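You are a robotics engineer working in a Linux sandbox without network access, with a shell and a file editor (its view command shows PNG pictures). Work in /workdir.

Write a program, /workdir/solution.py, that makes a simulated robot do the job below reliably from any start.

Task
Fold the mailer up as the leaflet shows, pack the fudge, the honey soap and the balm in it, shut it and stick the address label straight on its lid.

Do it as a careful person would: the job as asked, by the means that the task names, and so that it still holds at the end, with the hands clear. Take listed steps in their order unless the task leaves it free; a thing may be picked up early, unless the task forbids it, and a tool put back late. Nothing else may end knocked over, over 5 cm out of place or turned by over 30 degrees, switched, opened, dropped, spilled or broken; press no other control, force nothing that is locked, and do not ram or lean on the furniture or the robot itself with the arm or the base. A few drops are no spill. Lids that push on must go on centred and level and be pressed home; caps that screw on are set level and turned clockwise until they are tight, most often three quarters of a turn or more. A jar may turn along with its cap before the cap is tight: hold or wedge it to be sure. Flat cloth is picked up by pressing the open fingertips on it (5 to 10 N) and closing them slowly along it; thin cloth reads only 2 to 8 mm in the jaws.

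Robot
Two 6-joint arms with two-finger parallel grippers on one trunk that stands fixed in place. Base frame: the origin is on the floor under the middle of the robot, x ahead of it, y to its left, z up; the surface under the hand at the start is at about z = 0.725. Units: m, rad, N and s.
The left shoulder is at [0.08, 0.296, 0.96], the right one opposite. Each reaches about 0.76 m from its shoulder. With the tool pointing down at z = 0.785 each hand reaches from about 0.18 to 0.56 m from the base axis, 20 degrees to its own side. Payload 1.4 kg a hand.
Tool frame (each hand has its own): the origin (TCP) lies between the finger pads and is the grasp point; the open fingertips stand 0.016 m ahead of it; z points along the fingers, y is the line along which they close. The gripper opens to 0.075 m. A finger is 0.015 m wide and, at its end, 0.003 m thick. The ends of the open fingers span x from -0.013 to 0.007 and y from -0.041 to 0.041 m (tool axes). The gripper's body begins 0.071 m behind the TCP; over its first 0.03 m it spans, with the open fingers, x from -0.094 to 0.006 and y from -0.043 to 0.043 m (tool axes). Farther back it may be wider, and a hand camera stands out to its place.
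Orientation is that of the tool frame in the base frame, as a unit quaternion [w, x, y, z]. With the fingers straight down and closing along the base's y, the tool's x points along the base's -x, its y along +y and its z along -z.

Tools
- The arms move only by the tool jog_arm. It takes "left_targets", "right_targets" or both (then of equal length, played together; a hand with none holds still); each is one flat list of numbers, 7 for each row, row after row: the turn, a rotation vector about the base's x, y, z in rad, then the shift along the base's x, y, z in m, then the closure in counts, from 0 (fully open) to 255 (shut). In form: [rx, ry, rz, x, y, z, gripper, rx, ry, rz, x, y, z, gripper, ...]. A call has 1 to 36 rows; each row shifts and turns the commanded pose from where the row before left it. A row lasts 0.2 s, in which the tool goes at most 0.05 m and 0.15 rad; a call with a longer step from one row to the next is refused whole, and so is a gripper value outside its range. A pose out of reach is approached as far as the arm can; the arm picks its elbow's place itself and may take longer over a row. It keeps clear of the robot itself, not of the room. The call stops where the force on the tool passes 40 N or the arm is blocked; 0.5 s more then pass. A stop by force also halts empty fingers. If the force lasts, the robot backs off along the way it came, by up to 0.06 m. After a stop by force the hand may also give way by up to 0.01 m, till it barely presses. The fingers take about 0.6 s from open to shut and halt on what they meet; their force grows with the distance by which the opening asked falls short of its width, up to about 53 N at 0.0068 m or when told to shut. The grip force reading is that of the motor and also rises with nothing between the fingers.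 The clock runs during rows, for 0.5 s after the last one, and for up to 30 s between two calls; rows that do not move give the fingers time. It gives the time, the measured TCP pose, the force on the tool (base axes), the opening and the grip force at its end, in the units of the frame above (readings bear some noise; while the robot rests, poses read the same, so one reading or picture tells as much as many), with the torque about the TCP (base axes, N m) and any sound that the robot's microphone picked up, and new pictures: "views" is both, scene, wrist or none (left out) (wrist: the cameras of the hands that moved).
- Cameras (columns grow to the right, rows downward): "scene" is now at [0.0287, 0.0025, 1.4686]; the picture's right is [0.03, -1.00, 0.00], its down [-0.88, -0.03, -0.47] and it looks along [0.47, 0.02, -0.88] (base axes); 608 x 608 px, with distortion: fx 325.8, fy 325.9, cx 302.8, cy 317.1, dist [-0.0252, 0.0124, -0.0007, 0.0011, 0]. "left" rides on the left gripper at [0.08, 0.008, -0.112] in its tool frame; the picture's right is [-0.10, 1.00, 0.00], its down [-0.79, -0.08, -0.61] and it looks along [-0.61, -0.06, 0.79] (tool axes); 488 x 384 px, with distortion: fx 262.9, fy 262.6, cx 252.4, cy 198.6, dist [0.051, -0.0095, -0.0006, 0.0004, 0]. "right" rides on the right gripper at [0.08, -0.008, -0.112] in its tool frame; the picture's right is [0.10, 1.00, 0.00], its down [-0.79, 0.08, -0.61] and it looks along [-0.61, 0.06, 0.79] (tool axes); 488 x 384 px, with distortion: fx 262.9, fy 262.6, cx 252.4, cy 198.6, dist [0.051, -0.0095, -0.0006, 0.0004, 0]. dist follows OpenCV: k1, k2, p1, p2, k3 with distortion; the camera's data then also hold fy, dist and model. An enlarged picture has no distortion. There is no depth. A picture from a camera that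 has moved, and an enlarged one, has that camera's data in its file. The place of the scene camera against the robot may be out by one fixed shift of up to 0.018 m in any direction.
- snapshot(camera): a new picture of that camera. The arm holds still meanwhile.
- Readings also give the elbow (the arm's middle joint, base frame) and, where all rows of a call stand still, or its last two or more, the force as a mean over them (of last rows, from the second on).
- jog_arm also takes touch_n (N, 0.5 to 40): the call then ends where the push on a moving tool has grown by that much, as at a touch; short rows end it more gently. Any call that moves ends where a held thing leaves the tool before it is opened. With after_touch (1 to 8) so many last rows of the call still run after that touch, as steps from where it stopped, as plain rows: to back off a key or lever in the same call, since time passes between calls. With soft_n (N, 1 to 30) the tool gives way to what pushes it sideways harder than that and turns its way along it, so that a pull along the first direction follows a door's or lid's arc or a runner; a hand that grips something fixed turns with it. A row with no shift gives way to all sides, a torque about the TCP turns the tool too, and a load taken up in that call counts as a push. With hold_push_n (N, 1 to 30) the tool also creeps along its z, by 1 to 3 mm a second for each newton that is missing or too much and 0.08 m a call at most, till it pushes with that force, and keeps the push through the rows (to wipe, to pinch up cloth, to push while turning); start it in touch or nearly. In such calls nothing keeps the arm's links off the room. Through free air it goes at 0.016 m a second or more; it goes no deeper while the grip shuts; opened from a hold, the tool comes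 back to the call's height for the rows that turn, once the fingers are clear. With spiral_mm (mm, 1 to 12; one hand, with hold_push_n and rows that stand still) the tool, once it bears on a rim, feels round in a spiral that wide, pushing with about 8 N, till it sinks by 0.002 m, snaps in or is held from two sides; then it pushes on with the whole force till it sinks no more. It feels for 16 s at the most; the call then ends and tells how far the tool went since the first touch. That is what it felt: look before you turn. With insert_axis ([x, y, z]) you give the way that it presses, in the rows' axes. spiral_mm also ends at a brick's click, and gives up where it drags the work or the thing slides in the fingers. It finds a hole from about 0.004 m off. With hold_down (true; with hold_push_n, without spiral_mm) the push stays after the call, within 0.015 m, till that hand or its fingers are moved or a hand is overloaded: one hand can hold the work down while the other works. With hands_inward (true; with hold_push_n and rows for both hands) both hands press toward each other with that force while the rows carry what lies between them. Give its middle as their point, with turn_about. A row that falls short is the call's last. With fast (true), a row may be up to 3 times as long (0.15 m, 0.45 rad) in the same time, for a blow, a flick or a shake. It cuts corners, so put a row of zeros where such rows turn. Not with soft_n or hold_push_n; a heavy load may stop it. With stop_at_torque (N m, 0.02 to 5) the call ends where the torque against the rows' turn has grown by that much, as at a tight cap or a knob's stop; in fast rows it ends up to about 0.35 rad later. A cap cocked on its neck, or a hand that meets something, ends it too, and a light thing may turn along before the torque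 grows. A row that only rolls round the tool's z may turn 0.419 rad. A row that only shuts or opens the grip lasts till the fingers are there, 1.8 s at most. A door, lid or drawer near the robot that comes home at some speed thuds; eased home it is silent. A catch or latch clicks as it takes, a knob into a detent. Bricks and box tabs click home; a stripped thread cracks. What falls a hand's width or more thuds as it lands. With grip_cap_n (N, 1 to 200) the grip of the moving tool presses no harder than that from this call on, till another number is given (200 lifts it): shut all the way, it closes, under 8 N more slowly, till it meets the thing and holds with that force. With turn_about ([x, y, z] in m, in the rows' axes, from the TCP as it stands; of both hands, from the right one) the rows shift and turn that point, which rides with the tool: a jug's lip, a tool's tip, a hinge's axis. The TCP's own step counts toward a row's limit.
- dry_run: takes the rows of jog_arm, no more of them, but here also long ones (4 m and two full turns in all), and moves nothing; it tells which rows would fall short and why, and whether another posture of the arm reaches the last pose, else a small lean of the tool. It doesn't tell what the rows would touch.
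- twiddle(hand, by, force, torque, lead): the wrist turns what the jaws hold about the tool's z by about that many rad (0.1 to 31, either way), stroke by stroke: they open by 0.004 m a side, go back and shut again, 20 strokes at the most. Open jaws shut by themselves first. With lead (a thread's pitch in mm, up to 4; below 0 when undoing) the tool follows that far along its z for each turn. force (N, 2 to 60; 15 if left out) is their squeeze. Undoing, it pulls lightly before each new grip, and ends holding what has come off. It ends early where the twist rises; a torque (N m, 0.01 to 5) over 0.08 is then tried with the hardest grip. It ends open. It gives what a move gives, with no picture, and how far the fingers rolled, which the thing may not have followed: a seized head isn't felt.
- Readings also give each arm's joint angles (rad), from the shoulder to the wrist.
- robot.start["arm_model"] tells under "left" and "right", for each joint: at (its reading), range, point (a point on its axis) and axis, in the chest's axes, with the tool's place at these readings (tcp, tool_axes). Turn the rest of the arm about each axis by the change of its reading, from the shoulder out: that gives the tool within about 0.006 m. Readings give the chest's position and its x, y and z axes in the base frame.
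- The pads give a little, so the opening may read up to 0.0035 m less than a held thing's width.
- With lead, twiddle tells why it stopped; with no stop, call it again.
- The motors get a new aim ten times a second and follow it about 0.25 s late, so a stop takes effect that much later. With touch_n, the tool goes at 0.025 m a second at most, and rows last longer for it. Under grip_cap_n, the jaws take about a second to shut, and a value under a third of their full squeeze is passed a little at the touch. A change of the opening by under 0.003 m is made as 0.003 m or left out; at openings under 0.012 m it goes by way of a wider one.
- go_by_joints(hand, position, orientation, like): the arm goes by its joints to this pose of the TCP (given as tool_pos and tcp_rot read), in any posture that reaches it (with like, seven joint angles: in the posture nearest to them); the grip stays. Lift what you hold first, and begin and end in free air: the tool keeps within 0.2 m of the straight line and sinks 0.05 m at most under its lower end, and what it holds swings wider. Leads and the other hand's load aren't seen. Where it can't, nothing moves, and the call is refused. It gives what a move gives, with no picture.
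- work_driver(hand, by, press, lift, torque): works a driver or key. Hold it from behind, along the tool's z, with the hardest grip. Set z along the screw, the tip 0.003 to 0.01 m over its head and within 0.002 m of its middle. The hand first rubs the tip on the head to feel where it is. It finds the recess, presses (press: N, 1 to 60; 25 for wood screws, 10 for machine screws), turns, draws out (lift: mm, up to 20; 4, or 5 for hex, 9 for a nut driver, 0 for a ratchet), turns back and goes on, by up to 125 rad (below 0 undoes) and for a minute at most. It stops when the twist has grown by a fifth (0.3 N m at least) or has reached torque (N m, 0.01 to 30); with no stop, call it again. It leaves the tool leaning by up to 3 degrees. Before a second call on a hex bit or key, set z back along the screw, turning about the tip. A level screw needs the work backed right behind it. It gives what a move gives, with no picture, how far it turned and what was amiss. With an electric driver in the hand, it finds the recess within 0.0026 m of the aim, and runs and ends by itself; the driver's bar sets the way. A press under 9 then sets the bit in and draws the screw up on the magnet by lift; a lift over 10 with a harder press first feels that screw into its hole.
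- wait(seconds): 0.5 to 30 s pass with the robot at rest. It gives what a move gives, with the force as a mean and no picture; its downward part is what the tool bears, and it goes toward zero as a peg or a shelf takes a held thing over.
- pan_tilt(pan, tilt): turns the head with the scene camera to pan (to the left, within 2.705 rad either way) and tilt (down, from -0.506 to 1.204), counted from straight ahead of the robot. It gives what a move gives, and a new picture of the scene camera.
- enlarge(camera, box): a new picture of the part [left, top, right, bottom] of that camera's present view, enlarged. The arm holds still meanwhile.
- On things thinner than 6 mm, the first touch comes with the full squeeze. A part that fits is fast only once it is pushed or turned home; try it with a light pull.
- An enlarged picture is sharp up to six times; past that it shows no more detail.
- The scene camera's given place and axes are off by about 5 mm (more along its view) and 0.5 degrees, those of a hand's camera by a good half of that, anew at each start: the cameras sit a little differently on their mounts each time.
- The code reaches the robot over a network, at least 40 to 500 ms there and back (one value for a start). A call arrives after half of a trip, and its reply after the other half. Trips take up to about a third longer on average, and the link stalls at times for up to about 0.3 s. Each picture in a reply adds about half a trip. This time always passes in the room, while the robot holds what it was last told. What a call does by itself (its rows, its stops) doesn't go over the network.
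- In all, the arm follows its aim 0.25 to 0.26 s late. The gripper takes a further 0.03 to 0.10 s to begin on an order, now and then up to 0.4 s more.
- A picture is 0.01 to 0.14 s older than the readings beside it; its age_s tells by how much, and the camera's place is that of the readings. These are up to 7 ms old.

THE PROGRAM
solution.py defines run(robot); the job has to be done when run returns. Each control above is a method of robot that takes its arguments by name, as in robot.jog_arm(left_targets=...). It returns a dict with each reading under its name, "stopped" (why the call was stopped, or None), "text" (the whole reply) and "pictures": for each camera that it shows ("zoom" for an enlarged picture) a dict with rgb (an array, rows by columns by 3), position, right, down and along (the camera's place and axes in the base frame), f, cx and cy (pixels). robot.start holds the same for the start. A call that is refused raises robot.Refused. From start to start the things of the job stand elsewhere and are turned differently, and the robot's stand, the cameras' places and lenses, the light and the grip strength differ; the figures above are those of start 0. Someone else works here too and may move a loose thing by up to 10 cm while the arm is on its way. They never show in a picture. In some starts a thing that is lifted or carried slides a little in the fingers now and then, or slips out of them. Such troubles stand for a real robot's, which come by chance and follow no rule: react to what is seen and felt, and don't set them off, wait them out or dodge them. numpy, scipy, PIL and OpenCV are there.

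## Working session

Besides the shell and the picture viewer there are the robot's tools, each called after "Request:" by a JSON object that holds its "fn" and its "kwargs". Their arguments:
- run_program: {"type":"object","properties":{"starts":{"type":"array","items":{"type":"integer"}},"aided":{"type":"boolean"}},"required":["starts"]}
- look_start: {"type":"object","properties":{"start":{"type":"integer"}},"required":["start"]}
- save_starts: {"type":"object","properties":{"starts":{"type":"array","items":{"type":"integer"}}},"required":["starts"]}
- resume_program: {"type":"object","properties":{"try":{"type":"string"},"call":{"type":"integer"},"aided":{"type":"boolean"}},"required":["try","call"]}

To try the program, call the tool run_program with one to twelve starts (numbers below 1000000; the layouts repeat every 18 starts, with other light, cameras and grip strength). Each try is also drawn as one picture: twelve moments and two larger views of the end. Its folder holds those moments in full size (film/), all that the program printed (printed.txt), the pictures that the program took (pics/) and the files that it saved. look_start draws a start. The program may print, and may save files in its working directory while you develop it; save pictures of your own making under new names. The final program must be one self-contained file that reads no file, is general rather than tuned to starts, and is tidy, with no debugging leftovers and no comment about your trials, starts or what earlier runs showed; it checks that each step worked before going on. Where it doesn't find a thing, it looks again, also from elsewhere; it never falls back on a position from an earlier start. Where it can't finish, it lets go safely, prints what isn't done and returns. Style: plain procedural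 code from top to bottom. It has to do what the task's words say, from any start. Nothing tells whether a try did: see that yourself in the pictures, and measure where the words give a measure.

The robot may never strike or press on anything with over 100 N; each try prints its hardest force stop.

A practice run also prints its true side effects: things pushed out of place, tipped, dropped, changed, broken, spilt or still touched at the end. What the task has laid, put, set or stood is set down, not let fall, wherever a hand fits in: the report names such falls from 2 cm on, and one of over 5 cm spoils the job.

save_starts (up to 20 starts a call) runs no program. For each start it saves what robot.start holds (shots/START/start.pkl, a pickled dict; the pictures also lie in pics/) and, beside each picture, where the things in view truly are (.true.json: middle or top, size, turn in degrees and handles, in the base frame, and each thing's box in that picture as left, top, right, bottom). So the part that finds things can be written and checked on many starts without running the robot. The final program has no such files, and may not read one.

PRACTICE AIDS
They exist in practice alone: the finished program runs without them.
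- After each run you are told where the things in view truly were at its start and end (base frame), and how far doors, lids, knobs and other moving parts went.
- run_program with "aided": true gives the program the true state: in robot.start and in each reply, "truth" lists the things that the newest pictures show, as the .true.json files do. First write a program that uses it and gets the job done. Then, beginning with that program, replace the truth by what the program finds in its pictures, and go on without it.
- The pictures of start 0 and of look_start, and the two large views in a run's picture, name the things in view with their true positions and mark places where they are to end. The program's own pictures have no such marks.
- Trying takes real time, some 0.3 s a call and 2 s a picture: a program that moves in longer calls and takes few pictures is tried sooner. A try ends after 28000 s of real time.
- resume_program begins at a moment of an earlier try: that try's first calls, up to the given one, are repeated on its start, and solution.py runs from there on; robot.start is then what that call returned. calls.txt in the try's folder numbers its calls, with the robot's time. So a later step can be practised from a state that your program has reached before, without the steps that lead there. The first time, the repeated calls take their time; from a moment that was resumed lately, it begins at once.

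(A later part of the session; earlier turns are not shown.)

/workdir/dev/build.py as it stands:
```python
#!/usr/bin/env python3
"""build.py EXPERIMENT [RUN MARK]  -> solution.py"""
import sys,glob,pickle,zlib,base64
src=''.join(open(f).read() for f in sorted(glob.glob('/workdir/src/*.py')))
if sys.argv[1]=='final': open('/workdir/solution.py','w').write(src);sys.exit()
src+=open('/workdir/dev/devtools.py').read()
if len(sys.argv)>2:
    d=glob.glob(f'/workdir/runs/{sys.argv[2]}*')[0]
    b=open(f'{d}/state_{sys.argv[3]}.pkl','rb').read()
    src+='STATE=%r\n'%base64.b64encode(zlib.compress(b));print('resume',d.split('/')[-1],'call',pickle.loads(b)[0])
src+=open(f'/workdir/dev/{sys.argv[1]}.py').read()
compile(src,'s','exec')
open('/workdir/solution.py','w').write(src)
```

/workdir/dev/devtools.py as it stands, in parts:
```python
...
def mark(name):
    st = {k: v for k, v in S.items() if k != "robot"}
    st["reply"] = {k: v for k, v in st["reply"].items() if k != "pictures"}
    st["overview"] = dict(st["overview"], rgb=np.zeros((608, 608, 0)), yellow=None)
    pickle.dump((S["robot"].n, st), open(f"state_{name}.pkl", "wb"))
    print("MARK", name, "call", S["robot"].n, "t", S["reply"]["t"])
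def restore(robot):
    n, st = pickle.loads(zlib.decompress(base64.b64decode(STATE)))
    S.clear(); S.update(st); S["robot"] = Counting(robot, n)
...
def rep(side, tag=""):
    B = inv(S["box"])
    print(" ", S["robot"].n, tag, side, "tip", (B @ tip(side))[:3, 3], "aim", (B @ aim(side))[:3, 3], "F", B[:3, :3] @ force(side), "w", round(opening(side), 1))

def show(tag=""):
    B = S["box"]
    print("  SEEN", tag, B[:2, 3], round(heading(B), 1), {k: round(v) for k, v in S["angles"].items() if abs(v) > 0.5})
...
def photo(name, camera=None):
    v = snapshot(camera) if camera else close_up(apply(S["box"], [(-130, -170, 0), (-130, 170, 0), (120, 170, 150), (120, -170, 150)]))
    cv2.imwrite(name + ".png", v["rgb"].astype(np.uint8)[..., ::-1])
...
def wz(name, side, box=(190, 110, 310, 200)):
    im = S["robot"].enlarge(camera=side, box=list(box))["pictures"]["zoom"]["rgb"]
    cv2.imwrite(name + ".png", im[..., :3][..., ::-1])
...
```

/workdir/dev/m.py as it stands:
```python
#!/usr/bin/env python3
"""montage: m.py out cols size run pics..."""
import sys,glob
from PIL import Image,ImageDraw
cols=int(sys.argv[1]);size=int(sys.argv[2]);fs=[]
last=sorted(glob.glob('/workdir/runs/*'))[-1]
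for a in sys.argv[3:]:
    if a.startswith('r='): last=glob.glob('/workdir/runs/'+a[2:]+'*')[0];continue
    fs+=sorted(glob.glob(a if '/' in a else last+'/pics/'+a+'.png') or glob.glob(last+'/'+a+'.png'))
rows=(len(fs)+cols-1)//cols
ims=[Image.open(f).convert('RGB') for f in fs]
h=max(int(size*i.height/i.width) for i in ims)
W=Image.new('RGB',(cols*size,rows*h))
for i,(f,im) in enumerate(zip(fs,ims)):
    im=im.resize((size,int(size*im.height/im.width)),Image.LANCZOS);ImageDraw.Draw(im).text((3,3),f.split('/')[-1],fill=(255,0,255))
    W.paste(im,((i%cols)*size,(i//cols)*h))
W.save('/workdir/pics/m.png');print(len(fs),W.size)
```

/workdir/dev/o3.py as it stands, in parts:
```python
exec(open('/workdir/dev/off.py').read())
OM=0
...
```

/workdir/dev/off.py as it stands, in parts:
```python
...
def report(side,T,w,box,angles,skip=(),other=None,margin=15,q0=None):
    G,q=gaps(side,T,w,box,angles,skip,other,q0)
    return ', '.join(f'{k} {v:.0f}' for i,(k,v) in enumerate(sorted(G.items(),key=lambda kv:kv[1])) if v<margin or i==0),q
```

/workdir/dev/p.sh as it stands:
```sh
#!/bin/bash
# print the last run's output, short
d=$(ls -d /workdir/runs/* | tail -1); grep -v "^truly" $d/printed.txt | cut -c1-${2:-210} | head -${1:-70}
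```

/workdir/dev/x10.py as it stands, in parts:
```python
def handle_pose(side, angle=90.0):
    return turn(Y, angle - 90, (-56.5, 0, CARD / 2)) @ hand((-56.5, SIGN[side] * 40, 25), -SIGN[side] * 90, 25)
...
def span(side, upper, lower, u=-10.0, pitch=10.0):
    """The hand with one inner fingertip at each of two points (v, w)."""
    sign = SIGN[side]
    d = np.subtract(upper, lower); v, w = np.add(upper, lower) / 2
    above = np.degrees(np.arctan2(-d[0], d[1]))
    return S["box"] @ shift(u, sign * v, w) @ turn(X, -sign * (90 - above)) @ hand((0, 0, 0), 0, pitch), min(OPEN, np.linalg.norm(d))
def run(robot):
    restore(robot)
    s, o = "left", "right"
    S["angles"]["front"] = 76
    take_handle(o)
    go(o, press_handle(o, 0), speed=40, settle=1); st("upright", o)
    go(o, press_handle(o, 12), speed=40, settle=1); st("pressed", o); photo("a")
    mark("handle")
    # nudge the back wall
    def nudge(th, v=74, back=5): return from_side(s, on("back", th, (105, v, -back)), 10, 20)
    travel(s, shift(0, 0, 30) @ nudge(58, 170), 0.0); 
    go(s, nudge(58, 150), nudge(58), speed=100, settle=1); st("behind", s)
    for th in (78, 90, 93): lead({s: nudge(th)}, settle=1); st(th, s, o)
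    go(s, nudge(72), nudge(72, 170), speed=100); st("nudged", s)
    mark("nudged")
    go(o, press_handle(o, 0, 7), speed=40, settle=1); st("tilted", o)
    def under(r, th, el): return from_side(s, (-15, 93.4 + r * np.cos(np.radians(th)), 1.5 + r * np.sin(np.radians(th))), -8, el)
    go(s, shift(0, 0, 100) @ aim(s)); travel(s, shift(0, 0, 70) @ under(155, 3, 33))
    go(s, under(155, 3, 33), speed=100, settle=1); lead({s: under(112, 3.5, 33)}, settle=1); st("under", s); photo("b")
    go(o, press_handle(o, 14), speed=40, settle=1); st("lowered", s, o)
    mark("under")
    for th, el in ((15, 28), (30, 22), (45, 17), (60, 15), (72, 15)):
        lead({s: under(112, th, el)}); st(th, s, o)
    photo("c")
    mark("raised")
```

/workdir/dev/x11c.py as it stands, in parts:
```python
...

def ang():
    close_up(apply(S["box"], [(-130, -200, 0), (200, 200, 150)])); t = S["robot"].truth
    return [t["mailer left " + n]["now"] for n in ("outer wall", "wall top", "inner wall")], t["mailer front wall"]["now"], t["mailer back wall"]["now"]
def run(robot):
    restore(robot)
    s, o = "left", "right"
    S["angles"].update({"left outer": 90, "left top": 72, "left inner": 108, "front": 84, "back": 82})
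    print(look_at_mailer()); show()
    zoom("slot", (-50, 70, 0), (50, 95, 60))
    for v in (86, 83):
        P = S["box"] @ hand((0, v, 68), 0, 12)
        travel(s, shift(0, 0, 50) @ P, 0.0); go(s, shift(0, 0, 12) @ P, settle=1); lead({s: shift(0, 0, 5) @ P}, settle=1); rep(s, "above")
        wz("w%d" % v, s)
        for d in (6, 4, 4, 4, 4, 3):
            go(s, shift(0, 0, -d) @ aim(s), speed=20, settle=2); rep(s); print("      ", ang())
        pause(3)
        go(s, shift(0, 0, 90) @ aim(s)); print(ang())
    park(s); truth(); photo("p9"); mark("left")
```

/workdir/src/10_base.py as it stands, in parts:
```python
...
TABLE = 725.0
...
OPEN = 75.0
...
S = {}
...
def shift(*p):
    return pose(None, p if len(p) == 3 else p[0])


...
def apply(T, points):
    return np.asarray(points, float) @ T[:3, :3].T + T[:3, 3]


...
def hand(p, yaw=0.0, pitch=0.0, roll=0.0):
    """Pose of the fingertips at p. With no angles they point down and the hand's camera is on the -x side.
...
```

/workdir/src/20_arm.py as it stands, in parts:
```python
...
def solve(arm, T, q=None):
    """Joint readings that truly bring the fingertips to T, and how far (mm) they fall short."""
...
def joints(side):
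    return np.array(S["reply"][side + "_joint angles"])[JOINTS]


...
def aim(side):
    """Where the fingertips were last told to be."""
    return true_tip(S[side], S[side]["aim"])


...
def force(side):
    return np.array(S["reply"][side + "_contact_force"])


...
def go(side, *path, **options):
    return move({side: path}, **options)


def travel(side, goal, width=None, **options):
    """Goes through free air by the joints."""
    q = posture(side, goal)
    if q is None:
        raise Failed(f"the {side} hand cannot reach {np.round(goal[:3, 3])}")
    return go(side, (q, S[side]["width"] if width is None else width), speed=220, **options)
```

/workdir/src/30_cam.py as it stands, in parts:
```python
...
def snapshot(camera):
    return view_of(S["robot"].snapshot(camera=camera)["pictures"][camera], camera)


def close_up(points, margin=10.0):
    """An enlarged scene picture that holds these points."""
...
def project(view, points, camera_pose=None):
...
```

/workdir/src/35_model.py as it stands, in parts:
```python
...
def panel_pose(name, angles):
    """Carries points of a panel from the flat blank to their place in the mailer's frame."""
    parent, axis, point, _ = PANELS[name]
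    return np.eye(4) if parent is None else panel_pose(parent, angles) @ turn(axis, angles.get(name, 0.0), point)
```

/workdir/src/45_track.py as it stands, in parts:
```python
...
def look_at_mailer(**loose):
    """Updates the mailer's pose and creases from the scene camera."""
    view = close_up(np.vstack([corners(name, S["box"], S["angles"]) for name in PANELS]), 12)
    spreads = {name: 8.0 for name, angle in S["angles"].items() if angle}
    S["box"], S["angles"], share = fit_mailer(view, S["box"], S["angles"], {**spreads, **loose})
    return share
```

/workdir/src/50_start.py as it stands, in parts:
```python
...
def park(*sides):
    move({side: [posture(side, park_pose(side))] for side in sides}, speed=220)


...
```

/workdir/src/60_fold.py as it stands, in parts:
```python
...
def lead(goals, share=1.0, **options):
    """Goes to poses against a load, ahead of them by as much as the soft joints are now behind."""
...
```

Request:
{"fn": "resume_program", "kwargs": {"try": "052_start0", "call": 402, "aided": true}}

```text
start 0: the program ran to its end; ended at 539 s after 43 calls; force stops 0; side effects: hp fudge was dropped, not set down; fudge was let fall 15 cm into its place; picture: runs/056_start0/film.png
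truly, at the start (base frame, m): mailer middle [0.406, -0.031, 0.726], turned -90.0 degrees; fudge middle [0.55, 0.192, 0.734], turned 158.0 degrees; mailer inside top [0.41, -0.031, 0.728], turned -90.0 degrees; honey soap middle [0.38, 0.367, 0.734], turned -55.0 degrees; balm middle [0.502, 0.295, 0.734], turned 175.0 degrees; address label middle [0.464, -0.336, 0.8], turned -123.0 degrees; mailer left inner wall middle [0.405, 0.164, 0.726], turned to 0.0 degrees (shut 90.0, open 0.0); mailer left wall top middle [0.405, 0.129, 0.726], turned to 0.0 degrees (shut 90.0, open 0.0); mailer left outer wall middle [0.406, 0.094, 0.726], turned to -0.0 degrees (shut 90.0, open 0.0); label feeder middle [0.498, -0.358, 0.762], turned -123.0 degrees; mailer left front ear middle [0.319, 0.084, 0.726], turned to -0.0 degrees (shut 90.0, open 0.0); mailer left back ear middle [0.492, 0.085, 0.726], turned to 0.0 degrees (shut 90.0, open 0.0); mailer left lid wing middle [0.58, 0.075, 0.726], turned to 0.0 degrees (shut 90.0, open 0.0); mailer front wall middle [0.318, -0.031, 0.726], turned to 0.0 degrees (shut 90.0, open 0.0); mailer right inner wall middle [0.406, -0.225, 0.726], turned to 0.0 degrees (shut 90.0, open 0.0); mailer back wall middle [0.494, -0.03, 0.726], turned to -0.0 degrees (shut 90.0, open 0.0)
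truly, at the end (base frame, m): mailer middle [0.399, 0.003, 0.726], turned -88.0 degrees; fudge middle [0.455, 0.325, 0.734], turned -99.0 degrees; mailer inside top [0.403, 0.003, 0.728], turned -88.0 degrees; honey soap middle [0.389, 0.321, 0.734], turned -54.0 degrees; balm middle [0.498, 0.275, 0.734], turned 176.0 degrees; address label middle [0.464, -0.336, 0.8], turned -123.0 degrees; label feeder middle [0.498, -0.358, 0.762], turned -123.0 degrees; mailer right inner wall middle [0.405, -0.191, 0.728], turned to -0.0 degrees (shut 90.0, open 0.0); mailer left wall top middle [0.395, 0.135, 0.78], turned to 43.1 degrees (shut 90.0, open 0.0); mailer right wall top middle [0.404, -0.157, 0.727], turned to 0.7 degrees (shut 90.0, open 0.0); mailer right front ear middle [0.342, -0.114, 0.756], turned to -0.9 degrees (shut 90.0, open 0.0); mailer left inner wall middle [0.396, 0.106, 0.794], turned to 64.2 degrees (shut 90.0, open 0.0); mailer left outer wall middle [0.396, 0.116, 0.751], turned to 51.8 degrees (shut 90.0, open 0.0); mailer left lid wing middle [0.485, 0.11, 0.839], turned to 17.3 degrees (shut 90.0, open 0.0)
truly, parts that move: mailer left inner wall turns from 90 (shut) to 0 (open) degrees: 0 at the start, 0 to 109.3 on the way, 64.2 at the end; mailer left wall top turns from 90 (shut) to 0 (open) degrees: 0 at the start, 0 to 69.6 on the way, 43.1 at the end; mailer left outer wall turns from 90 (shut) to 0 (open) degrees: -0 at the start, -0 to 89.9 on the way, 51.8 at the end; mailer left front ear turns from 90 (shut) to 0 (open) degrees: -0 at the start, -0 to 138.5 on the way, 83.9 at the end; mailer left back ear turns from 90 (shut) to 0 (open) degrees: 0 at the start, 0 to 138.4 on the way, 87.5 at the end; mailer left lid wing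 turns from 90 (shut) to 0 (open) degrees: 0 at the start, 0 to 17.4 on the way, 17.3 at the end; mailer front wall turns from 90 (shut) to 0 (open) degrees: 0 at the start, 0 to 92.1 on the way, 82.2 at the end; mailer right inner wall turns from 90 (shut) to 0 (open) degrees: 0 at the start, 0 to 0 on the way, -0 at the end
0.8043478260869565
  SEEN  [420.4   0.1] 1.8 {'left wing': 17, 'back': 84, 'lid': -28, 'front': 85, 'left front ear': 88, 'left back ear': 91, 'left outer': 89, 'left top': 68, 'left inner': 108}
  407 above left tip [ 1.1 86.7 71.8] aim [-3.  87.3 75.8] F [-2.9  1.6  0.8] w 0.0
  409  left tip [-0.4 86.8 68.1] aim [-3.  87.3 69.8] F [-1.8  1.9  6.1] w 0.0
       ([89.9, 69.4, 109.3], 83.5, 82.7)
  411  left tip [-0.8 87.3 66.5] aim [-3.  87.3 65.8] F [ 2.  -0.7 14.4] w 0.0
       ([89.9, 69.4, 109.2], 83.5, 82.7)
  413  left tip [-0.9 87.3 66. ] aim [-3.  87.3 61.8] F [ 0.1 -0.1 22.1] w 0.0
       ([89.9, 69.5, 109.2], 83.5, 82.7)
  415  left tip [-2.2 87.3 64.3] aim [-3.  87.3 57.8] F [-2.4  1.4 27.8] w 0.0
       ([89.9, 69.5, 109.1], 83.5, 82.7)
  417  left tip [-3.7 88.4 60.6] aim [-3.  87.3 53.8] F [-3.   1.4 29.8] w 0.0
       ([89.9, 69.6, 109.1], 83.5, 82.7)
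  419  left tip [-4.5 88.9 59.3] aim [-3.  87.3 50.8] F [-4.7  3.1 32.3] w 0.0
       ([89.9, 69.5, 109.1], 83.5, 82.7)
([51.8, 44.4, 64.2], 82.2, 82.3)
  426 above left tip [ 0.7 83.5 71.8] aim [-0.5 83.9 75. ] F [-2.3 -0.1  1.7] w 0.0
  428  left tip [ 1.  80.2 70. ] aim [-0.5 83.9 69. ] F [-1.1 -0.9  9.1] w 0.0
       ([53.4, 46.7, 70.5], 82.1, 82.2)
  430  left tip [ 0.6 74.7 67.5] aim [-0.5 83.9 65. ] F [-2.3 -1.3 13.9] w 0.0
       ([58.9, 43.9, 73.1], 82.8, 82.9)
  432  left tip [ 0.2 69.6 64.5] aim [-0.5 83.9 61. ] F [-2.6 -3.2 15.8] w 0.0
       ([64.3, 43.6, 73.2], 84.9, 84.9)
  434  left tip [ 0.9 64.6 62.2] aim [-0.5 83.9 57. ] F [-2.  -1.8 18.7] w 0.0
       ([69.3, 43.4, 73.2], 88.7, 88.7)
  436  left tip [ 0.7 62.2 59.8] aim [-0.5 83.9 53. ] F [-2.7 -2.  22.5] w 0.0
       ([72.2, 43.2, 73.3], 92.1, 92.1)
  438  left tip [-1.  62.5 57.8] aim [-0.5 83.9 50. ] F [-4.6 -1.3 27. ] w 0.0
       ([72.3, 42.7, 73.9], 92.1, 92.1)
([51.8, 43.1, 64.2], 82.2, 82.3)
T 444  box[399, 3, 726],-88,0 Li=64 Lw=17 Lo=52 Lt=43 Rfe=-1 Rt=1
MARK left call 445 t 538.3
```

```bash
cd /workdir && python3 dev/m.py 3 520 slot w86 w83
```

```text
3 (1560, 520)
```

View /workdir/pics/m.png

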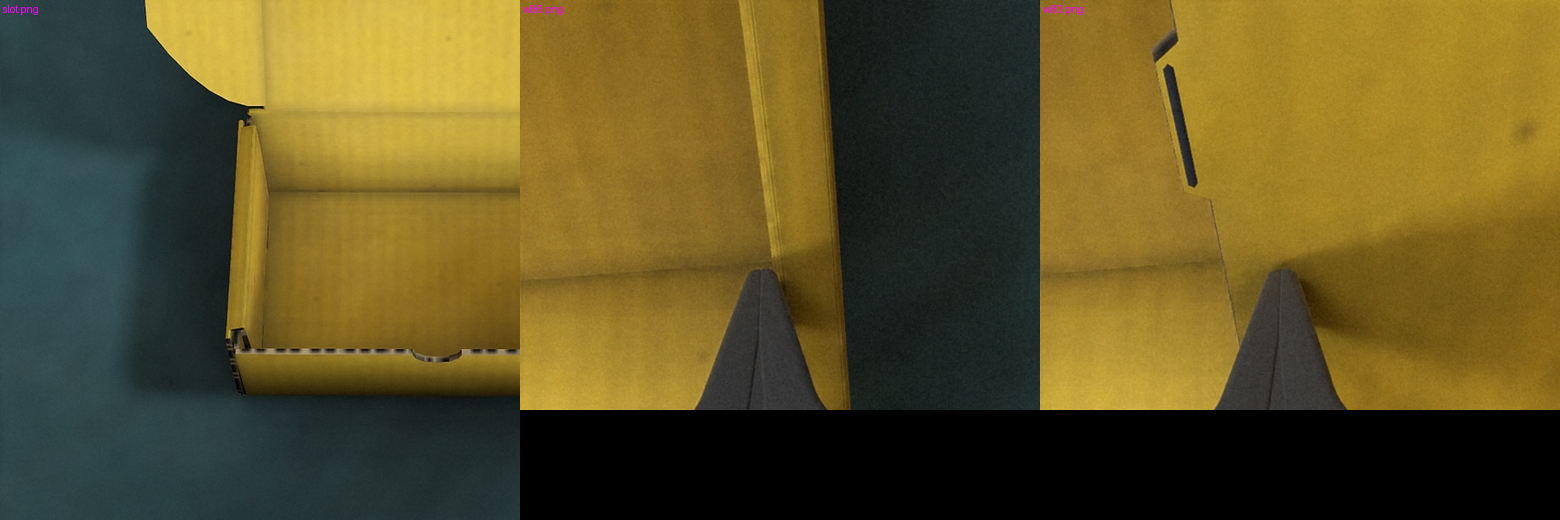

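```bash
cd /workdir
cat > dev/o6.py <<'EOF'
exec(open('/workdir/dev/off.py').read())
s=open('/workdir/dev/x10.py').read();exec(s[:s.index('def run(robot)')])
OM=0
B=shift(395,5,TABLE);S['box']=B
A={'back':82,'lid':-27,'left wing':18,'front':90,'left front ear':90,'left back ear':90,'right front ear':88,'right back ear':88};S['angles']=A
H=B@handle_pose('right')
for outer,top,inner,r,low,u,pitch in ((88,20,16,48,44,0,15),(91,35,25,48,40,10,25),(91,50,40,48,34,20,35),(91,65,55,48,28,30,42),(91,75,70,48,24,35,47),(91,75,90,48,20,35,47),(90,70,110,48,18,35,47),(90,90,90,50,14,35,47)):
    a={**A,"left outer": outer, "left top": top, "left inner": inner}
    up = apply(panel_pose("left inner", a), (0, 163.1 + r, -0.5))[1:]
    lo = apply(panel_pose("left outer", a), (0, 93.4 + low, -0.5))[1:]
    T,w=span('left',up,lo,u,pitch)
    print(outer,top,inner,round(w),up,lo,report('left',T,w,B,a,other=(H,2),margin=20)[0])
EOF
python3 dev/o6.py
```

```text
88 20 16 72 [ 68.3 111.7] [96.9 45.4] fA-left inner 4, fB-left outer 4, fB-left front ear 9, fB-left back ear 14
91 35 25 71 [47.3 94.9] [94.7 41.5] fB-left outer 4, fA-left inner 4, fB-left back ear 8, fB-left front ear 13
91 50 40 66 [39.  69.8] [94.8 35.5] fB-left outer 4, fA-left inner 4, fB-left back ear 7, fB-left front ear 18
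91 65 55 53 [43.9 44.1] [94.9 29.5] fA-left inner 4, fB-left outer 5, fB-left back ear 8, fB-left front ear 17, fB-left top 17
91 75 70 38 [57.2 27.4] [95.  25.5] fA-left inner 4, fB-left outer 5, fB-left back ear 8, fB-left top 9, fB-left front ear 12
91 75 90 23 [72.2 19.9] [95.1 21.5] fB-left outer 4, fA-left inner 4, fB-left top 4, fB-left back ear 6, fB-left front ear 8, fA-floor 17
90 70 110 10 [85.  18.7] [95.4 19.5] fB-left outer 4, fB-left top 4, fA-left inner 5, fB-left back ear 6, fB-left front ear 7, fA-floor 16
90 90 90 11 [84.6 14.4] [95.4 15.5] plate-left top 2, plate-left inner 3, plate-left outer 3, fB-left back ear 5, fB-left front ear 5, fA-floor 11
```

```bash
cd /workdir && python3 - <<'EOF'
s=open('dev/x11.py').read()
head=s[:s.index('def run(robot)')]
open('dev/x11d.py','w').write(head+'''
def ang():
    close_up(apply(S["box"], [(-130, -200, 0), (200, 200, 150)])); t = S["robot"].truth
    return [t["mailer left " + n]["now"] for n in ("outer wall", "wall top", "inner wall")], t["mailer front wall"]["now"], t["mailer back wall"]["now"], np.array(t["mailer"]["centre"]) * 1e3
def run(robot):
    restore(robot)
    s, o = "left", "right"
    def grip(outer, top, inner, r, low, u, pitch):
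        a = {"left outer": outer, "left top": top, "left inner": inner}
        up = apply(panel_pose("left inner", a), (0, 163.1 + r, -0.5))[1:]
        lo = apply(panel_pose("left outer", a), (0, 93.4 + low, -0.5))[1:]
        return span(s, up, lo, u, pitch)
    for k, args in enumerate(((91,42,20,46,40,5,22),(91,55,38,46,34,18,33),(91,68,50,46,28,28,42),(91,78,66,46,25,33,47),(91,77,86,46,22,35,47),(90,72,102,46,21,35,47),(90,70,110,46,20,35,47))):
        T, w = grip(*args)
        q, short = solve(S[s], T, joints(s))
        go(s, (q + S[s]["aim"] - joints(s), max(w, 13)), speed=60, settle=1); rep(s, args[:3]); print("      ", ang())
    photo("p1"); mark("roll")
    go(s, 0.0, grip_cap_n=12, settle=4); rep(s, "squeezed"); print("      ", ang(), S["reply"]["left_gripper_force"])
    for d in (4, 4, 4, 4, 3, 3, 3):
        go(s, shift(0, 0, -d) @ aim(s), speed=20, settle=1); rep(s, "down"); print("      ", ang())
        if force(s)[2] > 30: break
    photo("p2"); mark("pressed")
    go(s, shift(0, 0, 12) @ aim(s), 40.0, settle=2, speed=40); rep(s, "opened"); print("      ", ang())
''')
EOF
python3 dev/build.py x11d 051 roll1
```

```text
resume 051_start0 call 364
```

Request:
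{"fn": "resume_program", "kwargs": {"try": "051_start0", "call": 364, "aided": true}}

```text
start 0: the program ran to its end; ended at 487 s after 30 calls; force stops 1, the hardest at 46 N; side effects: gift front is still touched; gift left roll is still touched; hp fudge was dropped, not set down; fudge was let fall 15 cm into its place; picture: runs/057_start0/film.png
truly, at the start (base frame, m): mailer middle [0.406, -0.031, 0.726], turned -90.0 degrees; fudge middle [0.55, 0.192, 0.734], turned 158.0 degrees; mailer inside top [0.41, -0.031, 0.728], turned -90.0 degrees; honey soap middle [0.38, 0.367, 0.734], turned -55.0 degrees; balm middle [0.502, 0.295, 0.734], turned 175.0 degrees; address label middle [0.464, -0.336, 0.8], turned -123.0 degrees; mailer left inner wall middle [0.405, 0.164, 0.726], turned to 0.0 degrees (shut 90.0, open 0.0); mailer left wall top middle [0.405, 0.129, 0.726], turned to 0.0 degrees (shut 90.0, open 0.0); mailer left outer wall middle [0.406, 0.094, 0.726], turned to -0.0 degrees (shut 90.0, open 0.0); label feeder middle [0.498, -0.358, 0.762], turned -123.0 degrees; mailer left front ear middle [0.319, 0.084, 0.726], turned to -0.0 degrees (shut 90.0, open 0.0); mailer left back ear middle [0.492, 0.085, 0.726], turned to 0.0 degrees (shut 90.0, open 0.0); mailer left lid wing middle [0.58, 0.075, 0.726], turned to 0.0 degrees (shut 90.0, open 0.0); mailer front wall middle [0.318, -0.031, 0.726], turned to 0.0 degrees (shut 90.0, open 0.0); mailer right inner wall middle [0.406, -0.225, 0.726], turned to 0.0 degrees (shut 90.0, open 0.0); mailer back wall middle [0.494, -0.03, 0.726], turned to -0.0 degrees (shut 90.0, open 0.0)
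truly, at the end (base frame, m): mailer middle [0.406, 0.002, 0.727], turned -89.0 degrees; fudge middle [0.455, 0.325, 0.734], turned -99.0 degrees; mailer inside top [0.41, 0.002, 0.728], turned -89.0 degrees; honey soap middle [0.389, 0.321, 0.734], turned -54.0 degrees; balm middle [0.498, 0.275, 0.734], turned 176.0 degrees; address label middle [0.464, -0.336, 0.8], turned -123.0 degrees; mailer left back ear middle [0.441, 0.092, 0.76], turned to 89.5 degrees (shut 90.0, open 0.0); mailer left inner wall middle [0.405, 0.088, 0.761], turned to 108.9 degrees (shut 90.0, open 0.0); mailer left outer wall middle [0.405, 0.095, 0.758], turned to 89.8 degrees (shut 90.0, open 0.0); mailer left wall top middle [0.405, 0.092, 0.791], turned to 69.5 degrees (shut 90.0, open 0.0); mailer front wall middle [0.349, 0.001, 0.758], turned to 88.9 degrees (shut 90.0, open 0.0); mailer left front ear middle [0.373, 0.091, 0.757], turned to 89.5 degrees (shut 90.0, open 0.0); mailer right front ear middle [0.35, -0.114, 0.757], turned to -0.9 degrees (shut 90.0, open 0.0); mailer back wall middle [0.467, 0.003, 0.758], turned to 82.6 degrees (shut 90.0, open 0.0); mailer right outer wall middle [0.408, -0.123, 0.727], turned to 0.5 degrees (shut 90.0, open 0.0); mailer left lid wing middle [0.493, 0.107, 0.839], turned to 17.4 degrees (shut 90.0, open 0.0)
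truly, parts that move: mailer left inner wall turns from 90 (shut) to 0 (open) degrees: 0 at the start, 0 to 112.3 on the way, 108.9 at the end; mailer left wall top turns from 90 (shut) to 0 (open) degrees: 0 at the start, 0 to 80 on the way, 69.5 at the end; mailer left outer wall turns from 90 (shut) to 0 (open) degrees: -0 at the start, -0 to 90.4 on the way, 89.8 at the end; mailer left front ear turns from 90 (shut) to 0 (open) degrees: -0 at the start, -0 to 90.1 on the way, 89.5 at the end; mailer left back ear turns from 90 (shut) to 0 (open) degrees: 0 at the start, 0 to 92.7 on the way, 89.5 at the end; mailer left lid wing turns from 90 (shut) to 0 (open) degrees: 0 at the start, 0 to 17.4 on the way, 17.4 at the end; mailer front wall turns from 90 (shut) to 0 (open) degrees: 0 at the start, 0 to 90.8 on the way, 88.9 at the end; mailer right inner wall turns from 90 (shut) to 0 (open) degrees: 0 at the start, 0 to 0 on the way, 0 at the end
2.3] w 69.9
       ([90.4, 53.7, 14.1], 90.8, 80.7, array([396.,   4., 726.]))
  367 (91, 55, 38) left tip [12.  66.4 48.6] aim [15.  65.9 56.7] F [-1.   0.7  0.1] w 61.7
       ([90.4, 61.4, 40.5], 90.7, 81.2, array([397.,   3., 726.]))
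  369 (91, 68, 50) left tip [28.6 67.8 37.5] aim [31.2 68.7 45.2] F [-1.9  1.9  1.9] w 52.4
       ([90.1, 75.3, 48.2], 89.6, 81.9, array([401.,   3., 727.]))
  371 (91, 78, 66) left tip [35.3 74.4 31.2] aim [35.9 76.9 35.3] F [-2.2  1.7  3.1] w 37.4
       ([88.5, 80.0, 65.7], 89.4, 82.3, array([402.,   3., 727.]))
  373 (91, 77, 86) left tip [37.5 81.4 24.6] aim [35.6 85.7 27.3] F [-2.5  0.7  3.7] w 23.9
       ([89.1, 79.4, 85.5], 89.4, 82.6, array([402.,   4., 727.]))
   [stop] 375 stopped in row 2 (left hand): the held thing left the tool; the commanded pose is now the measured one
   [SHORT] 375 left  row 1 (row 1: the arm would meet the other arm; short by 0.007 m and 0.052 rad)
  375 (90, 72, 102) left tip [38.4 83.2 25.3] aim [38.4 83.2 25.3] F [0.5 1.4 1.1] w 13.7
       ([90.4, 68.8, 107.0], 89.5, 82.5, array([403.,   2., 727.]))
   [stop] 377 stopped in row 2 (left hand): the held thing left the tool; the commanded pose is now the measured one
  377 (90, 70, 110) left tip [38.3 85.8 24.4] aim [38.3 85.8 24.4] F [-0.1 -1.3  1.5] w 13.5
       ([90.3, 68.5, 111.0], 89.6, 82.4, array([403.,   3., 727.]))
MARK roll call 379 t 474.8
  380 squeezed left tip [39.  84.9 25. ] aim [38.3 85.8 24.4] F [-0.3  1.1  3.6] w 9.7
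       ([90.4, 67.7, 112.2], 89.6, 82.4, array([403.,   2., 726.])) 9.8
  382 down left tip [40.7 84.8 24.3] aim [38.3 85.8 20.4] F [-3.9  3.1  9.9] w 9.7
       ([90.4, 67.7, 112.2], 89.5, 82.4, array([404.,   1., 727.]))
  384 down left tip [43.3 84.8 22.9] aim [38.3 85.8 16.4] F [-7.   5.9 15.2] w 9.9
       ([90.4, 67.7, 112.2], 89.3, 82.4, array([406.,   1., 727.]))
  386 down left tip [45.1 83.9 21.4] aim [38.3 85.8 12.4] F [-8.7  7.4 19. ] w 10.1
       ([90.4, 69.0, 111.0], 89.1, 82.4, array([407.,   0., 727.]))
  388 down left tip [45.5 84.5 20.4] aim [38.3 85.8  8.4] F [-9.6  6.1 29.1] w 10.3
       ([90.4, 70.4, 109.7], 89.0, 82.5, array([407.,   0., 727.]))
  390 down left tip [45.5 84.8 18.3] aim [38.2 85.8  5.4] F [-13.8   7.4  33. ] w 10.6
       ([90.4, 71.9, 108.2], 88.9, 82.6, array([408.,   0., 727.]))
MARK pressed call 392 t 483.9
  393 opened left tip [44.  81.  21.8] aim [38.2 85.8 17.4] F [ 2.3 -2.8  0.7] w 39.5
       ([89.8, 69.5, 108.9], 88.9, 82.6, array([406.,   2., 727.]))
```

```bash
cd /workdir && python3 - <<'EOF'
s=open('dev/x11d.py').read()
head=s[:s.index('def run(robot)')]
open('dev/x11e.py','w').write(head+'''
def run(robot):
    restore(robot)
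    s, o = "left", "right"
    go(o, 25.0, settle=1); go(o, aim(o) @ shift(0, 0, -70), speed=120); park(o)
    S["angles"].update({"left outer": 90, "left top": 69, "left inner": 110, "front": 84, "back": 82})
    print(look_at_mailer()); show(); rep(s); print("      ", ang())
    go(s, 20.0, settle=2); rep(s, "eased"); print("      ", ang())
    T, w = span(s, (80, 20), (100, 20), 33, 47)
    lead({s: T}, speed=30, settle=1); rep(s, "level"); print("      ", ang())
    for d in (4, 4, 4, 4, 4, 4, 4):
        go(s, shift(0, 0, -d) @ aim(s), speed=20, settle=1); rep(s, "down"); print("      ", ang())
        if force(s)[2] > 20: break
    photo("p1"); mark("palm")
    go(s, 0.0, grip_cap_n=25, settle=4); rep(s, "squeezed"); print("      ", ang(), S["reply"]["left_gripper_force"])
    for d in (3, 3, 3):
        go(s, shift(0, 0, -d) @ aim(s), speed=20, settle=1); rep(s, "down"); print("      ", ang())
        if force(s)[2] > 30: break
    photo("p2"); mark("pressed")
    go(s, 40.0, settle=2); rep(s, "opened"); print("      ", ang())
    go(s, shift(0, 0, 25) @ aim(s), settle=2, speed=40); rep(s, "up"); print("      ", ang())
''')
EOF
python3 dev/build.py x11e 057 roll
```

```text
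resume 057_start0 call 379
```

Request:
{"fn": "resume_program", "kwargs": {"try": "057_start0", "call": 379, "aided": true}}

```text
start 0: the program ran to its end; ended at 499 s after 27 calls; force stops 0; side effects: gift left side is still touched; gift left inner is still touched; hp fudge was dropped, not set down; fudge was let fall 15 cm into its place; picture: runs/058_start0/film.png
truly, at the start (base frame, m): mailer middle [0.406, -0.031, 0.726], turned -90.0 degrees; fudge middle [0.55, 0.192, 0.734], turned 158.0 degrees; mailer inside top [0.41, -0.031, 0.728], turned -90.0 degrees; honey soap middle [0.38, 0.367, 0.734], turned -55.0 degrees; balm middle [0.502, 0.295, 0.734], turned 175.0 degrees; address label middle [0.464, -0.336, 0.8], turned -123.0 degrees; mailer left inner wall middle [0.405, 0.164, 0.726], turned to 0.0 degrees (shut 90.0, open 0.0); mailer left wall top middle [0.405, 0.129, 0.726], turned to 0.0 degrees (shut 90.0, open 0.0); mailer left outer wall middle [0.406, 0.094, 0.726], turned to -0.0 degrees (shut 90.0, open 0.0); label feeder middle [0.498, -0.358, 0.762], turned -123.0 degrees; mailer left front ear middle [0.319, 0.084, 0.726], turned to -0.0 degrees (shut 90.0, open 0.0); mailer left back ear middle [0.492, 0.085, 0.726], turned to 0.0 degrees (shut 90.0, open 0.0); mailer left lid wing middle [0.58, 0.075, 0.726], turned to 0.0 degrees (shut 90.0, open 0.0); mailer front wall middle [0.318, -0.031, 0.726], turned to 0.0 degrees (shut 90.0, open 0.0); mailer right inner wall middle [0.406, -0.225, 0.726], turned to 0.0 degrees (shut 90.0, open 0.0); mailer back wall middle [0.494, -0.03, 0.726], turned to -0.0 degrees (shut 90.0, open 0.0)
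truly, at the end (base frame, m): mailer middle [0.403, 0.017, 0.727], turned -90.0 degrees; fudge middle [0.455, 0.325, 0.734], turned -99.0 degrees; mailer inside top [0.407, 0.017, 0.729], turned -90.0 degrees; honey soap middle [0.389, 0.321, 0.734], turned -54.0 degrees; address label middle [0.464, -0.336, 0.8], turned -123.0 degrees; mailer left inner wall middle [0.403, 0.09, 0.767], turned to 84.1 degrees (shut 90.0, open 0.0); mailer left outer wall middle [0.403, 0.112, 0.76], turned to 87.9 degrees (shut 90.0, open 0.0); mailer left wall top middle [0.403, 0.109, 0.793], turned to 66.2 degrees (shut 90.0, open 0.0); mailer back wall middle [0.464, 0.017, 0.759], turned to 82.8 degrees (shut 90.0, open 0.0); mailer left lid wing middle [0.491, 0.121, 0.841], turned to 17.4 degrees (shut 90.0, open 0.0); mailer front wall middle [0.343, 0.017, 0.758], turned to 83.0 degrees (shut 90.0, open 0.0); mailer lid middle [0.497, 0.016, 0.836], turned to -24.9 degrees (shut 90.0, open 0.0); mailer right back ear middle [0.467, -0.097, 0.756], turned to -10.0 degrees (shut 90.0, open 0.0); mailer tuck flap middle [0.541, 0.016, 0.906], turned to -1.0 degrees (shut 90.0, open 0.0); mailer right outer wall middle [0.403, -0.108, 0.727], turned to 0.6 degrees (shut 90.0, open 0.0); mailer right front ear middle [0.342, -0.098, 0.756], turned to -0.9 degrees (shut 90.0, open 0.0)
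truly, parts that move: mailer left inner wall turns from 90 (shut) to 0 (open) degrees: 0 at the start, 0 to 111 on the way, 84.1 at the end; mailer left wall top turns from 90 (shut) to 0 (open) degrees: 0 at the start, 0 to 80 on the way, 66.2 at the end; mailer left outer wall turns from 90 (shut) to 0 (open) degrees: -0 at the start, -0 to 90.4 on the way, 87.9 at the end; mailer left front ear turns from 90 (shut) to 0 (open) degrees: -0 at the start, -0 to 90.1 on the way, 89.1 at the end; mailer left back ear turns from 90 (shut) to 0 (open) degrees: 0 at the start, 0 to 92.7 on the way, 89.1 at the end; mailer left lid wing turns from 90 (shut) to 0 (open) degrees: 0 at the start, 0 to 17.4 on the way, 17.4 at the end; mailer front wall turns from 90 (shut) to 0 (open) degrees: 0 at the start, 0 to 90.8 on the way, 83 at the end; mailer right inner wall turns from 90 (shut) to 0 (open) degrees: 0 at the start, 0 to 0 on the way, 0 at the end
0.694954128440367
  SEEN  [423.7   0.3] 1.1 {'left wing': 18, 'back': 84, 'lid': -28, 'front': 87, 'left front ear': 88, 'left back ear': 91, 'left outer': 90, 'left top': 69, 'left inner': 110}
  383  left tip [28.1 90.8 24.7] aim [28.1 91.2 24.4] F [0.5 0.5 1. ] w 12.7
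       ([89.8, 68.2, 109.4], 83.9, 82.4, array([403.,   2., 727.]))
  385 eased left tip [28.3 89.5 25.2] aim [28.1 91.2 24.4] F [ 0.1 -0.1  1.5] w 19.8
       ([89.4, 66.6, 103.2], 83.8, 82.3, array([403.,   5., 726.]))
  387 level left tip [34.2 91.2 22.1] aim [32.8 91.7 19.2] F [-1.8  0.   2.3] w 19.8
       ([89.2, 67.3, 101.5], 83.7, 82.3, array([404.,   6., 726.]))
  389 down left tip [34.2 90.7 19.2] aim [32.8 91.7 15.2] F [-2.9  1.   7. ] w 19.8
       ([89.2, 72.2, 97.1], 83.6, 82.3, array([405.,   7., 726.]))
  391 down left tip [39.  88.5 19.1] aim [32.8 91.7 11.2] F [-4.8  3.7 14.7] w 19.9
       ([89.2, 78.0, 91.2], 83.5, 82.4, array([407.,   5., 726.]))
  393 down left tip [43.9 86.1 19.6] aim [32.8 91.7  7.2] F [-5.4  2.1 17.9] w 19.9
       ([89.1, 78.9, 90.3], 83.3, 82.6, array([411.,   2., 726.]))
  395 down left tip [47.4 84.6 20.1] aim [32.8 91.7  3.2] F [-6.5  4.  23.2] w 19.9
       ([89.0, 79.5, 89.5], 83.3, 82.7, array([414.,   0., 726.]))
MARK palm call 397 t 490.8
  398 squeezed left tip [48.1 84.  20.6] aim [32.8 91.7  3.2] F [-6.3  3.2 25.7] w 18.1
       ([90.0, 76.8, 92.2], 83.3, 82.8, array([414.,   0., 727.])) 22.9
  400 down left tip [47.  84.7 17.7] aim [32.8 91.7  0.2] F [-12.6   5.4  32.3] w 18.1
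       ([90.0, 76.7, 92.5], 83.3, 82.8, array([414.,   0., 726.]))
MARK pressed call 402 t 494.6
  403 opened left tip [52.5 78.5 21.8] aim [32.8 91.7  0.2] F [-6.1 -0.2 23.2] w 39.3
       ([89.0, 79.5, 89.6], 83.2, 82.8, array([417.,   1., 733.]))
  405 up left tip [34.6 91.5 25.4] aim [32.8 91.7 25.2] F [ 0.   0.7 -2.6] w 39.5
       ([87.9, 66.3, 84.1], 83.0, 82.8, array([403.,  17., 727.]))
```

```bash
cd /workdir && dev/p.sh 12 260;  python3 dev/m.py 3 520 p1 p2 runs/058_start0/film/11*
```

```text
0.694954128440367
  SEEN  [423.7   0.3] 1.1 {'left wing': 18, 'back': 84, 'lid': -28, 'front': 87, 'left front ear': 88, 'left back ear': 91, 'left outer': 90, 'left top': 69, 'left inner': 110}
  383  left tip [28.1 90.8 24.7] aim [28.1 91.2 24.4] F [0.5 0.5 1. ] w 12.7
       ([89.8, 68.2, 109.4], 83.9, 82.4, array([403.,   2., 727.]))
  385 eased left tip [28.3 89.5 25.2] aim [28.1 91.2 24.4] F [ 0.1 -0.1  1.5] w 19.8
       ([89.4, 66.6, 103.2], 83.8, 82.3, array([403.,   5., 726.]))
  387 level left tip [34.2 91.2 22.1] aim [32.8 91.7 19.2] F [-1.8  0.   2.3] w 19.8
       ([89.2, 67.3, 101.5], 83.7, 82.3, array([404.,   6., 726.]))
  389 down left tip [34.2 90.7 19.2] aim [32.8 91.7 15.2] F [-2.9  1.   7. ] w 19.8
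       ([89.2, 72.2, 97.1], 83.6, 82.3, array([405.,   7., 726.]))
  391 down left tip [39.  88.5 19.1] aim [32.8 91.7 11.2] F [-4.8  3.7 14.7] w 19.9
       ([89.2, 78.0, 91.2], 83.5, 82.4, array([407.,   5., 726.]))
3 (1560, 520)
```

```bash
cd /workdir && cat > dev/x12.py <<'EOF'
def peek(name, side, T, p, half=45):
    travel(side, T, OPEN, settle=2)
    v = snapshot(side); c = project(v, apply(S["box"], p))
    c = np.clip(c, half, (488 - half, 384 - half))
    wz(name, side, [int(x) for x in (*(c - half), *(c + half))])
def run(robot):
    restore(robot)
    B = S["box"]
    peek("a", "right", B @ hand((-20, -215, 25), 0, 10), (-20, -222, 2))
    peek("b", "right", B @ hand((-20, -235, 25), 80, 30), (-25, -224, 2))
    go("right", shift(0, 0, 100) @ aim("right"))
    peek("c", "right", B @ hand((15, -75, 28), 70, 20), (28, -87, 2))
    peek("d", "right", B @ hand((15, -85, 28), 30, 10), (28, -87, 2))
EOF
python3 dev/build.py x12 049 lears
```

```text
resume 049_start0 call 314
```

Request:
{"fn": "resume_program", "kwargs": {"try": "049_start0", "call": 314}}

```text
start 0: the program ran to its end; ended at 429 s after 13 calls; force stops 4, the hardest at 46 N; side effects: none; picture: runs/059_start0/film.png
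truly, at the start (base frame, m): mailer middle [0.406, -0.031, 0.726], turned -90.0 degrees; fudge middle [0.55, 0.192, 0.734], turned 158.0 degrees; mailer inside top [0.41, -0.031, 0.728], turned -90.0 degrees; honey soap middle [0.38, 0.367, 0.734], turned -55.0 degrees; balm middle [0.502, 0.295, 0.734], turned 175.0 degrees; address label middle [0.464, -0.336, 0.8], turned -123.0 degrees; mailer left inner wall middle [0.405, 0.164, 0.726], turned to 0.0 degrees (shut 90.0, open 0.0); mailer left wall top middle [0.405, 0.129, 0.726], turned to 0.0 degrees (shut 90.0, open 0.0); mailer left outer wall middle [0.406, 0.094, 0.726], turned to -0.0 degrees (shut 90.0, open 0.0); label feeder middle [0.498, -0.358, 0.762], turned -123.0 degrees; mailer left front ear middle [0.319, 0.084, 0.726], turned to -0.0 degrees (shut 90.0, open 0.0); mailer left back ear middle [0.492, 0.085, 0.726], turned to 0.0 degrees (shut 90.0, open 0.0); mailer left lid wing middle [0.58, 0.075, 0.726], turned to 0.0 degrees (shut 90.0, open 0.0); mailer front wall middle [0.318, -0.031, 0.726], turned to 0.0 degrees (shut 90.0, open 0.0); mailer right inner wall middle [0.406, -0.225, 0.726], turned to 0.0 degrees (shut 90.0, open 0.0); mailer back wall middle [0.494, -0.03, 0.726], turned to -0.0 degrees (shut 90.0, open 0.0)
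truly, at the end (base frame, m): mailer middle [0.398, 0.015, 0.726], turned -86.0 degrees; fudge middle [0.441, 0.343, 0.734], turned -106.0 degrees; mailer inside top [0.402, 0.015, 0.728], turned -86.0 degrees; honey soap middle [0.379, 0.367, 0.734], turned -55.0 degrees; balm middle [0.501, 0.289, 0.734], turned 175.0 degrees; mailer right back ear middle [0.479, -0.094, 0.752], turned to -9.9 degrees (shut 90.0, open 0.0); mailer right outer wall middle [0.406, -0.11, 0.727], turned to 0.1 degrees (shut 90.0, open 0.0); mailer right wall top middle [0.408, -0.144, 0.727], turned to 0.2 degrees (shut 90.0, open 0.0); mailer right front ear middle [0.34, -0.104, 0.755], turned to -0.9 degrees (shut 90.0, open 0.0); mailer back wall middle [0.468, 0.02, 0.755], turned to 64.6 degrees (shut 90.0, open 0.0); mailer right lid wing middle [0.531, -0.082, 0.818], turned to 0.1 degrees (shut 90.0, open 0.0); mailer front wall middle [0.333, 0.011, 0.757], turned to 74.2 degrees (shut 90.0, open 0.0); mailer right inner wall middle [0.411, -0.179, 0.727], turned to -0.0 degrees (shut 90.0, open 0.0); mailer lid middle [0.524, 0.023, 0.818], turned to -25.6 degrees (shut 90.0, open 0.0); mailer left back ear middle [0.439, 0.109, 0.764], turned to 87.4 degrees (shut 90.0, open 0.0); mailer left front ear middle [0.351, 0.105, 0.762], turned to 83.8 degrees (shut 90.0, open 0.0)
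truly, parts that move: mailer left inner wall turns from 90 (shut) to 0 (open) degrees: 0 at the start, 0 to 0 on the way, -0 at the end; mailer left wall top turns from 90 (shut) to 0 (open) degrees: 0 at the start, 0 to 1.2 on the way, 0.4 at the end; mailer left outer wall turns from 90 (shut) to 0 (open) degrees: -0 at the start, -0.1 to 0.8 on the way, 0 at the end; mailer left front ear turns from 90 (shut) to 0 (open) degrees: -0 at the start, -8.2 to 143.9 on the way, 83.8 at the end; mailer left back ear turns from 90 (shut) to 0 (open) degrees: 0 at the start, -28.9 to 150.1 on the way, 87.4 at the end; mailer left lid wing turns from 90 (shut) to 0 (open) degrees: 0 at the start, 0 to 36.3 on the way, 17.4 at the end; mailer front wall turns from 90 (shut) to 0 (open) degrees: 0 at the start, 0 to 138.9 on the way, 74.2 at the end; mailer right inner wall turns from 90 (shut) to 0 (open) degrees: 0 at the start, 0 to 0 on the way, -0 at the end
```

```bash
cd /workdir && python3 dev/m.py 2 600 a b c d
```

```text
4 (1200, 946)
```

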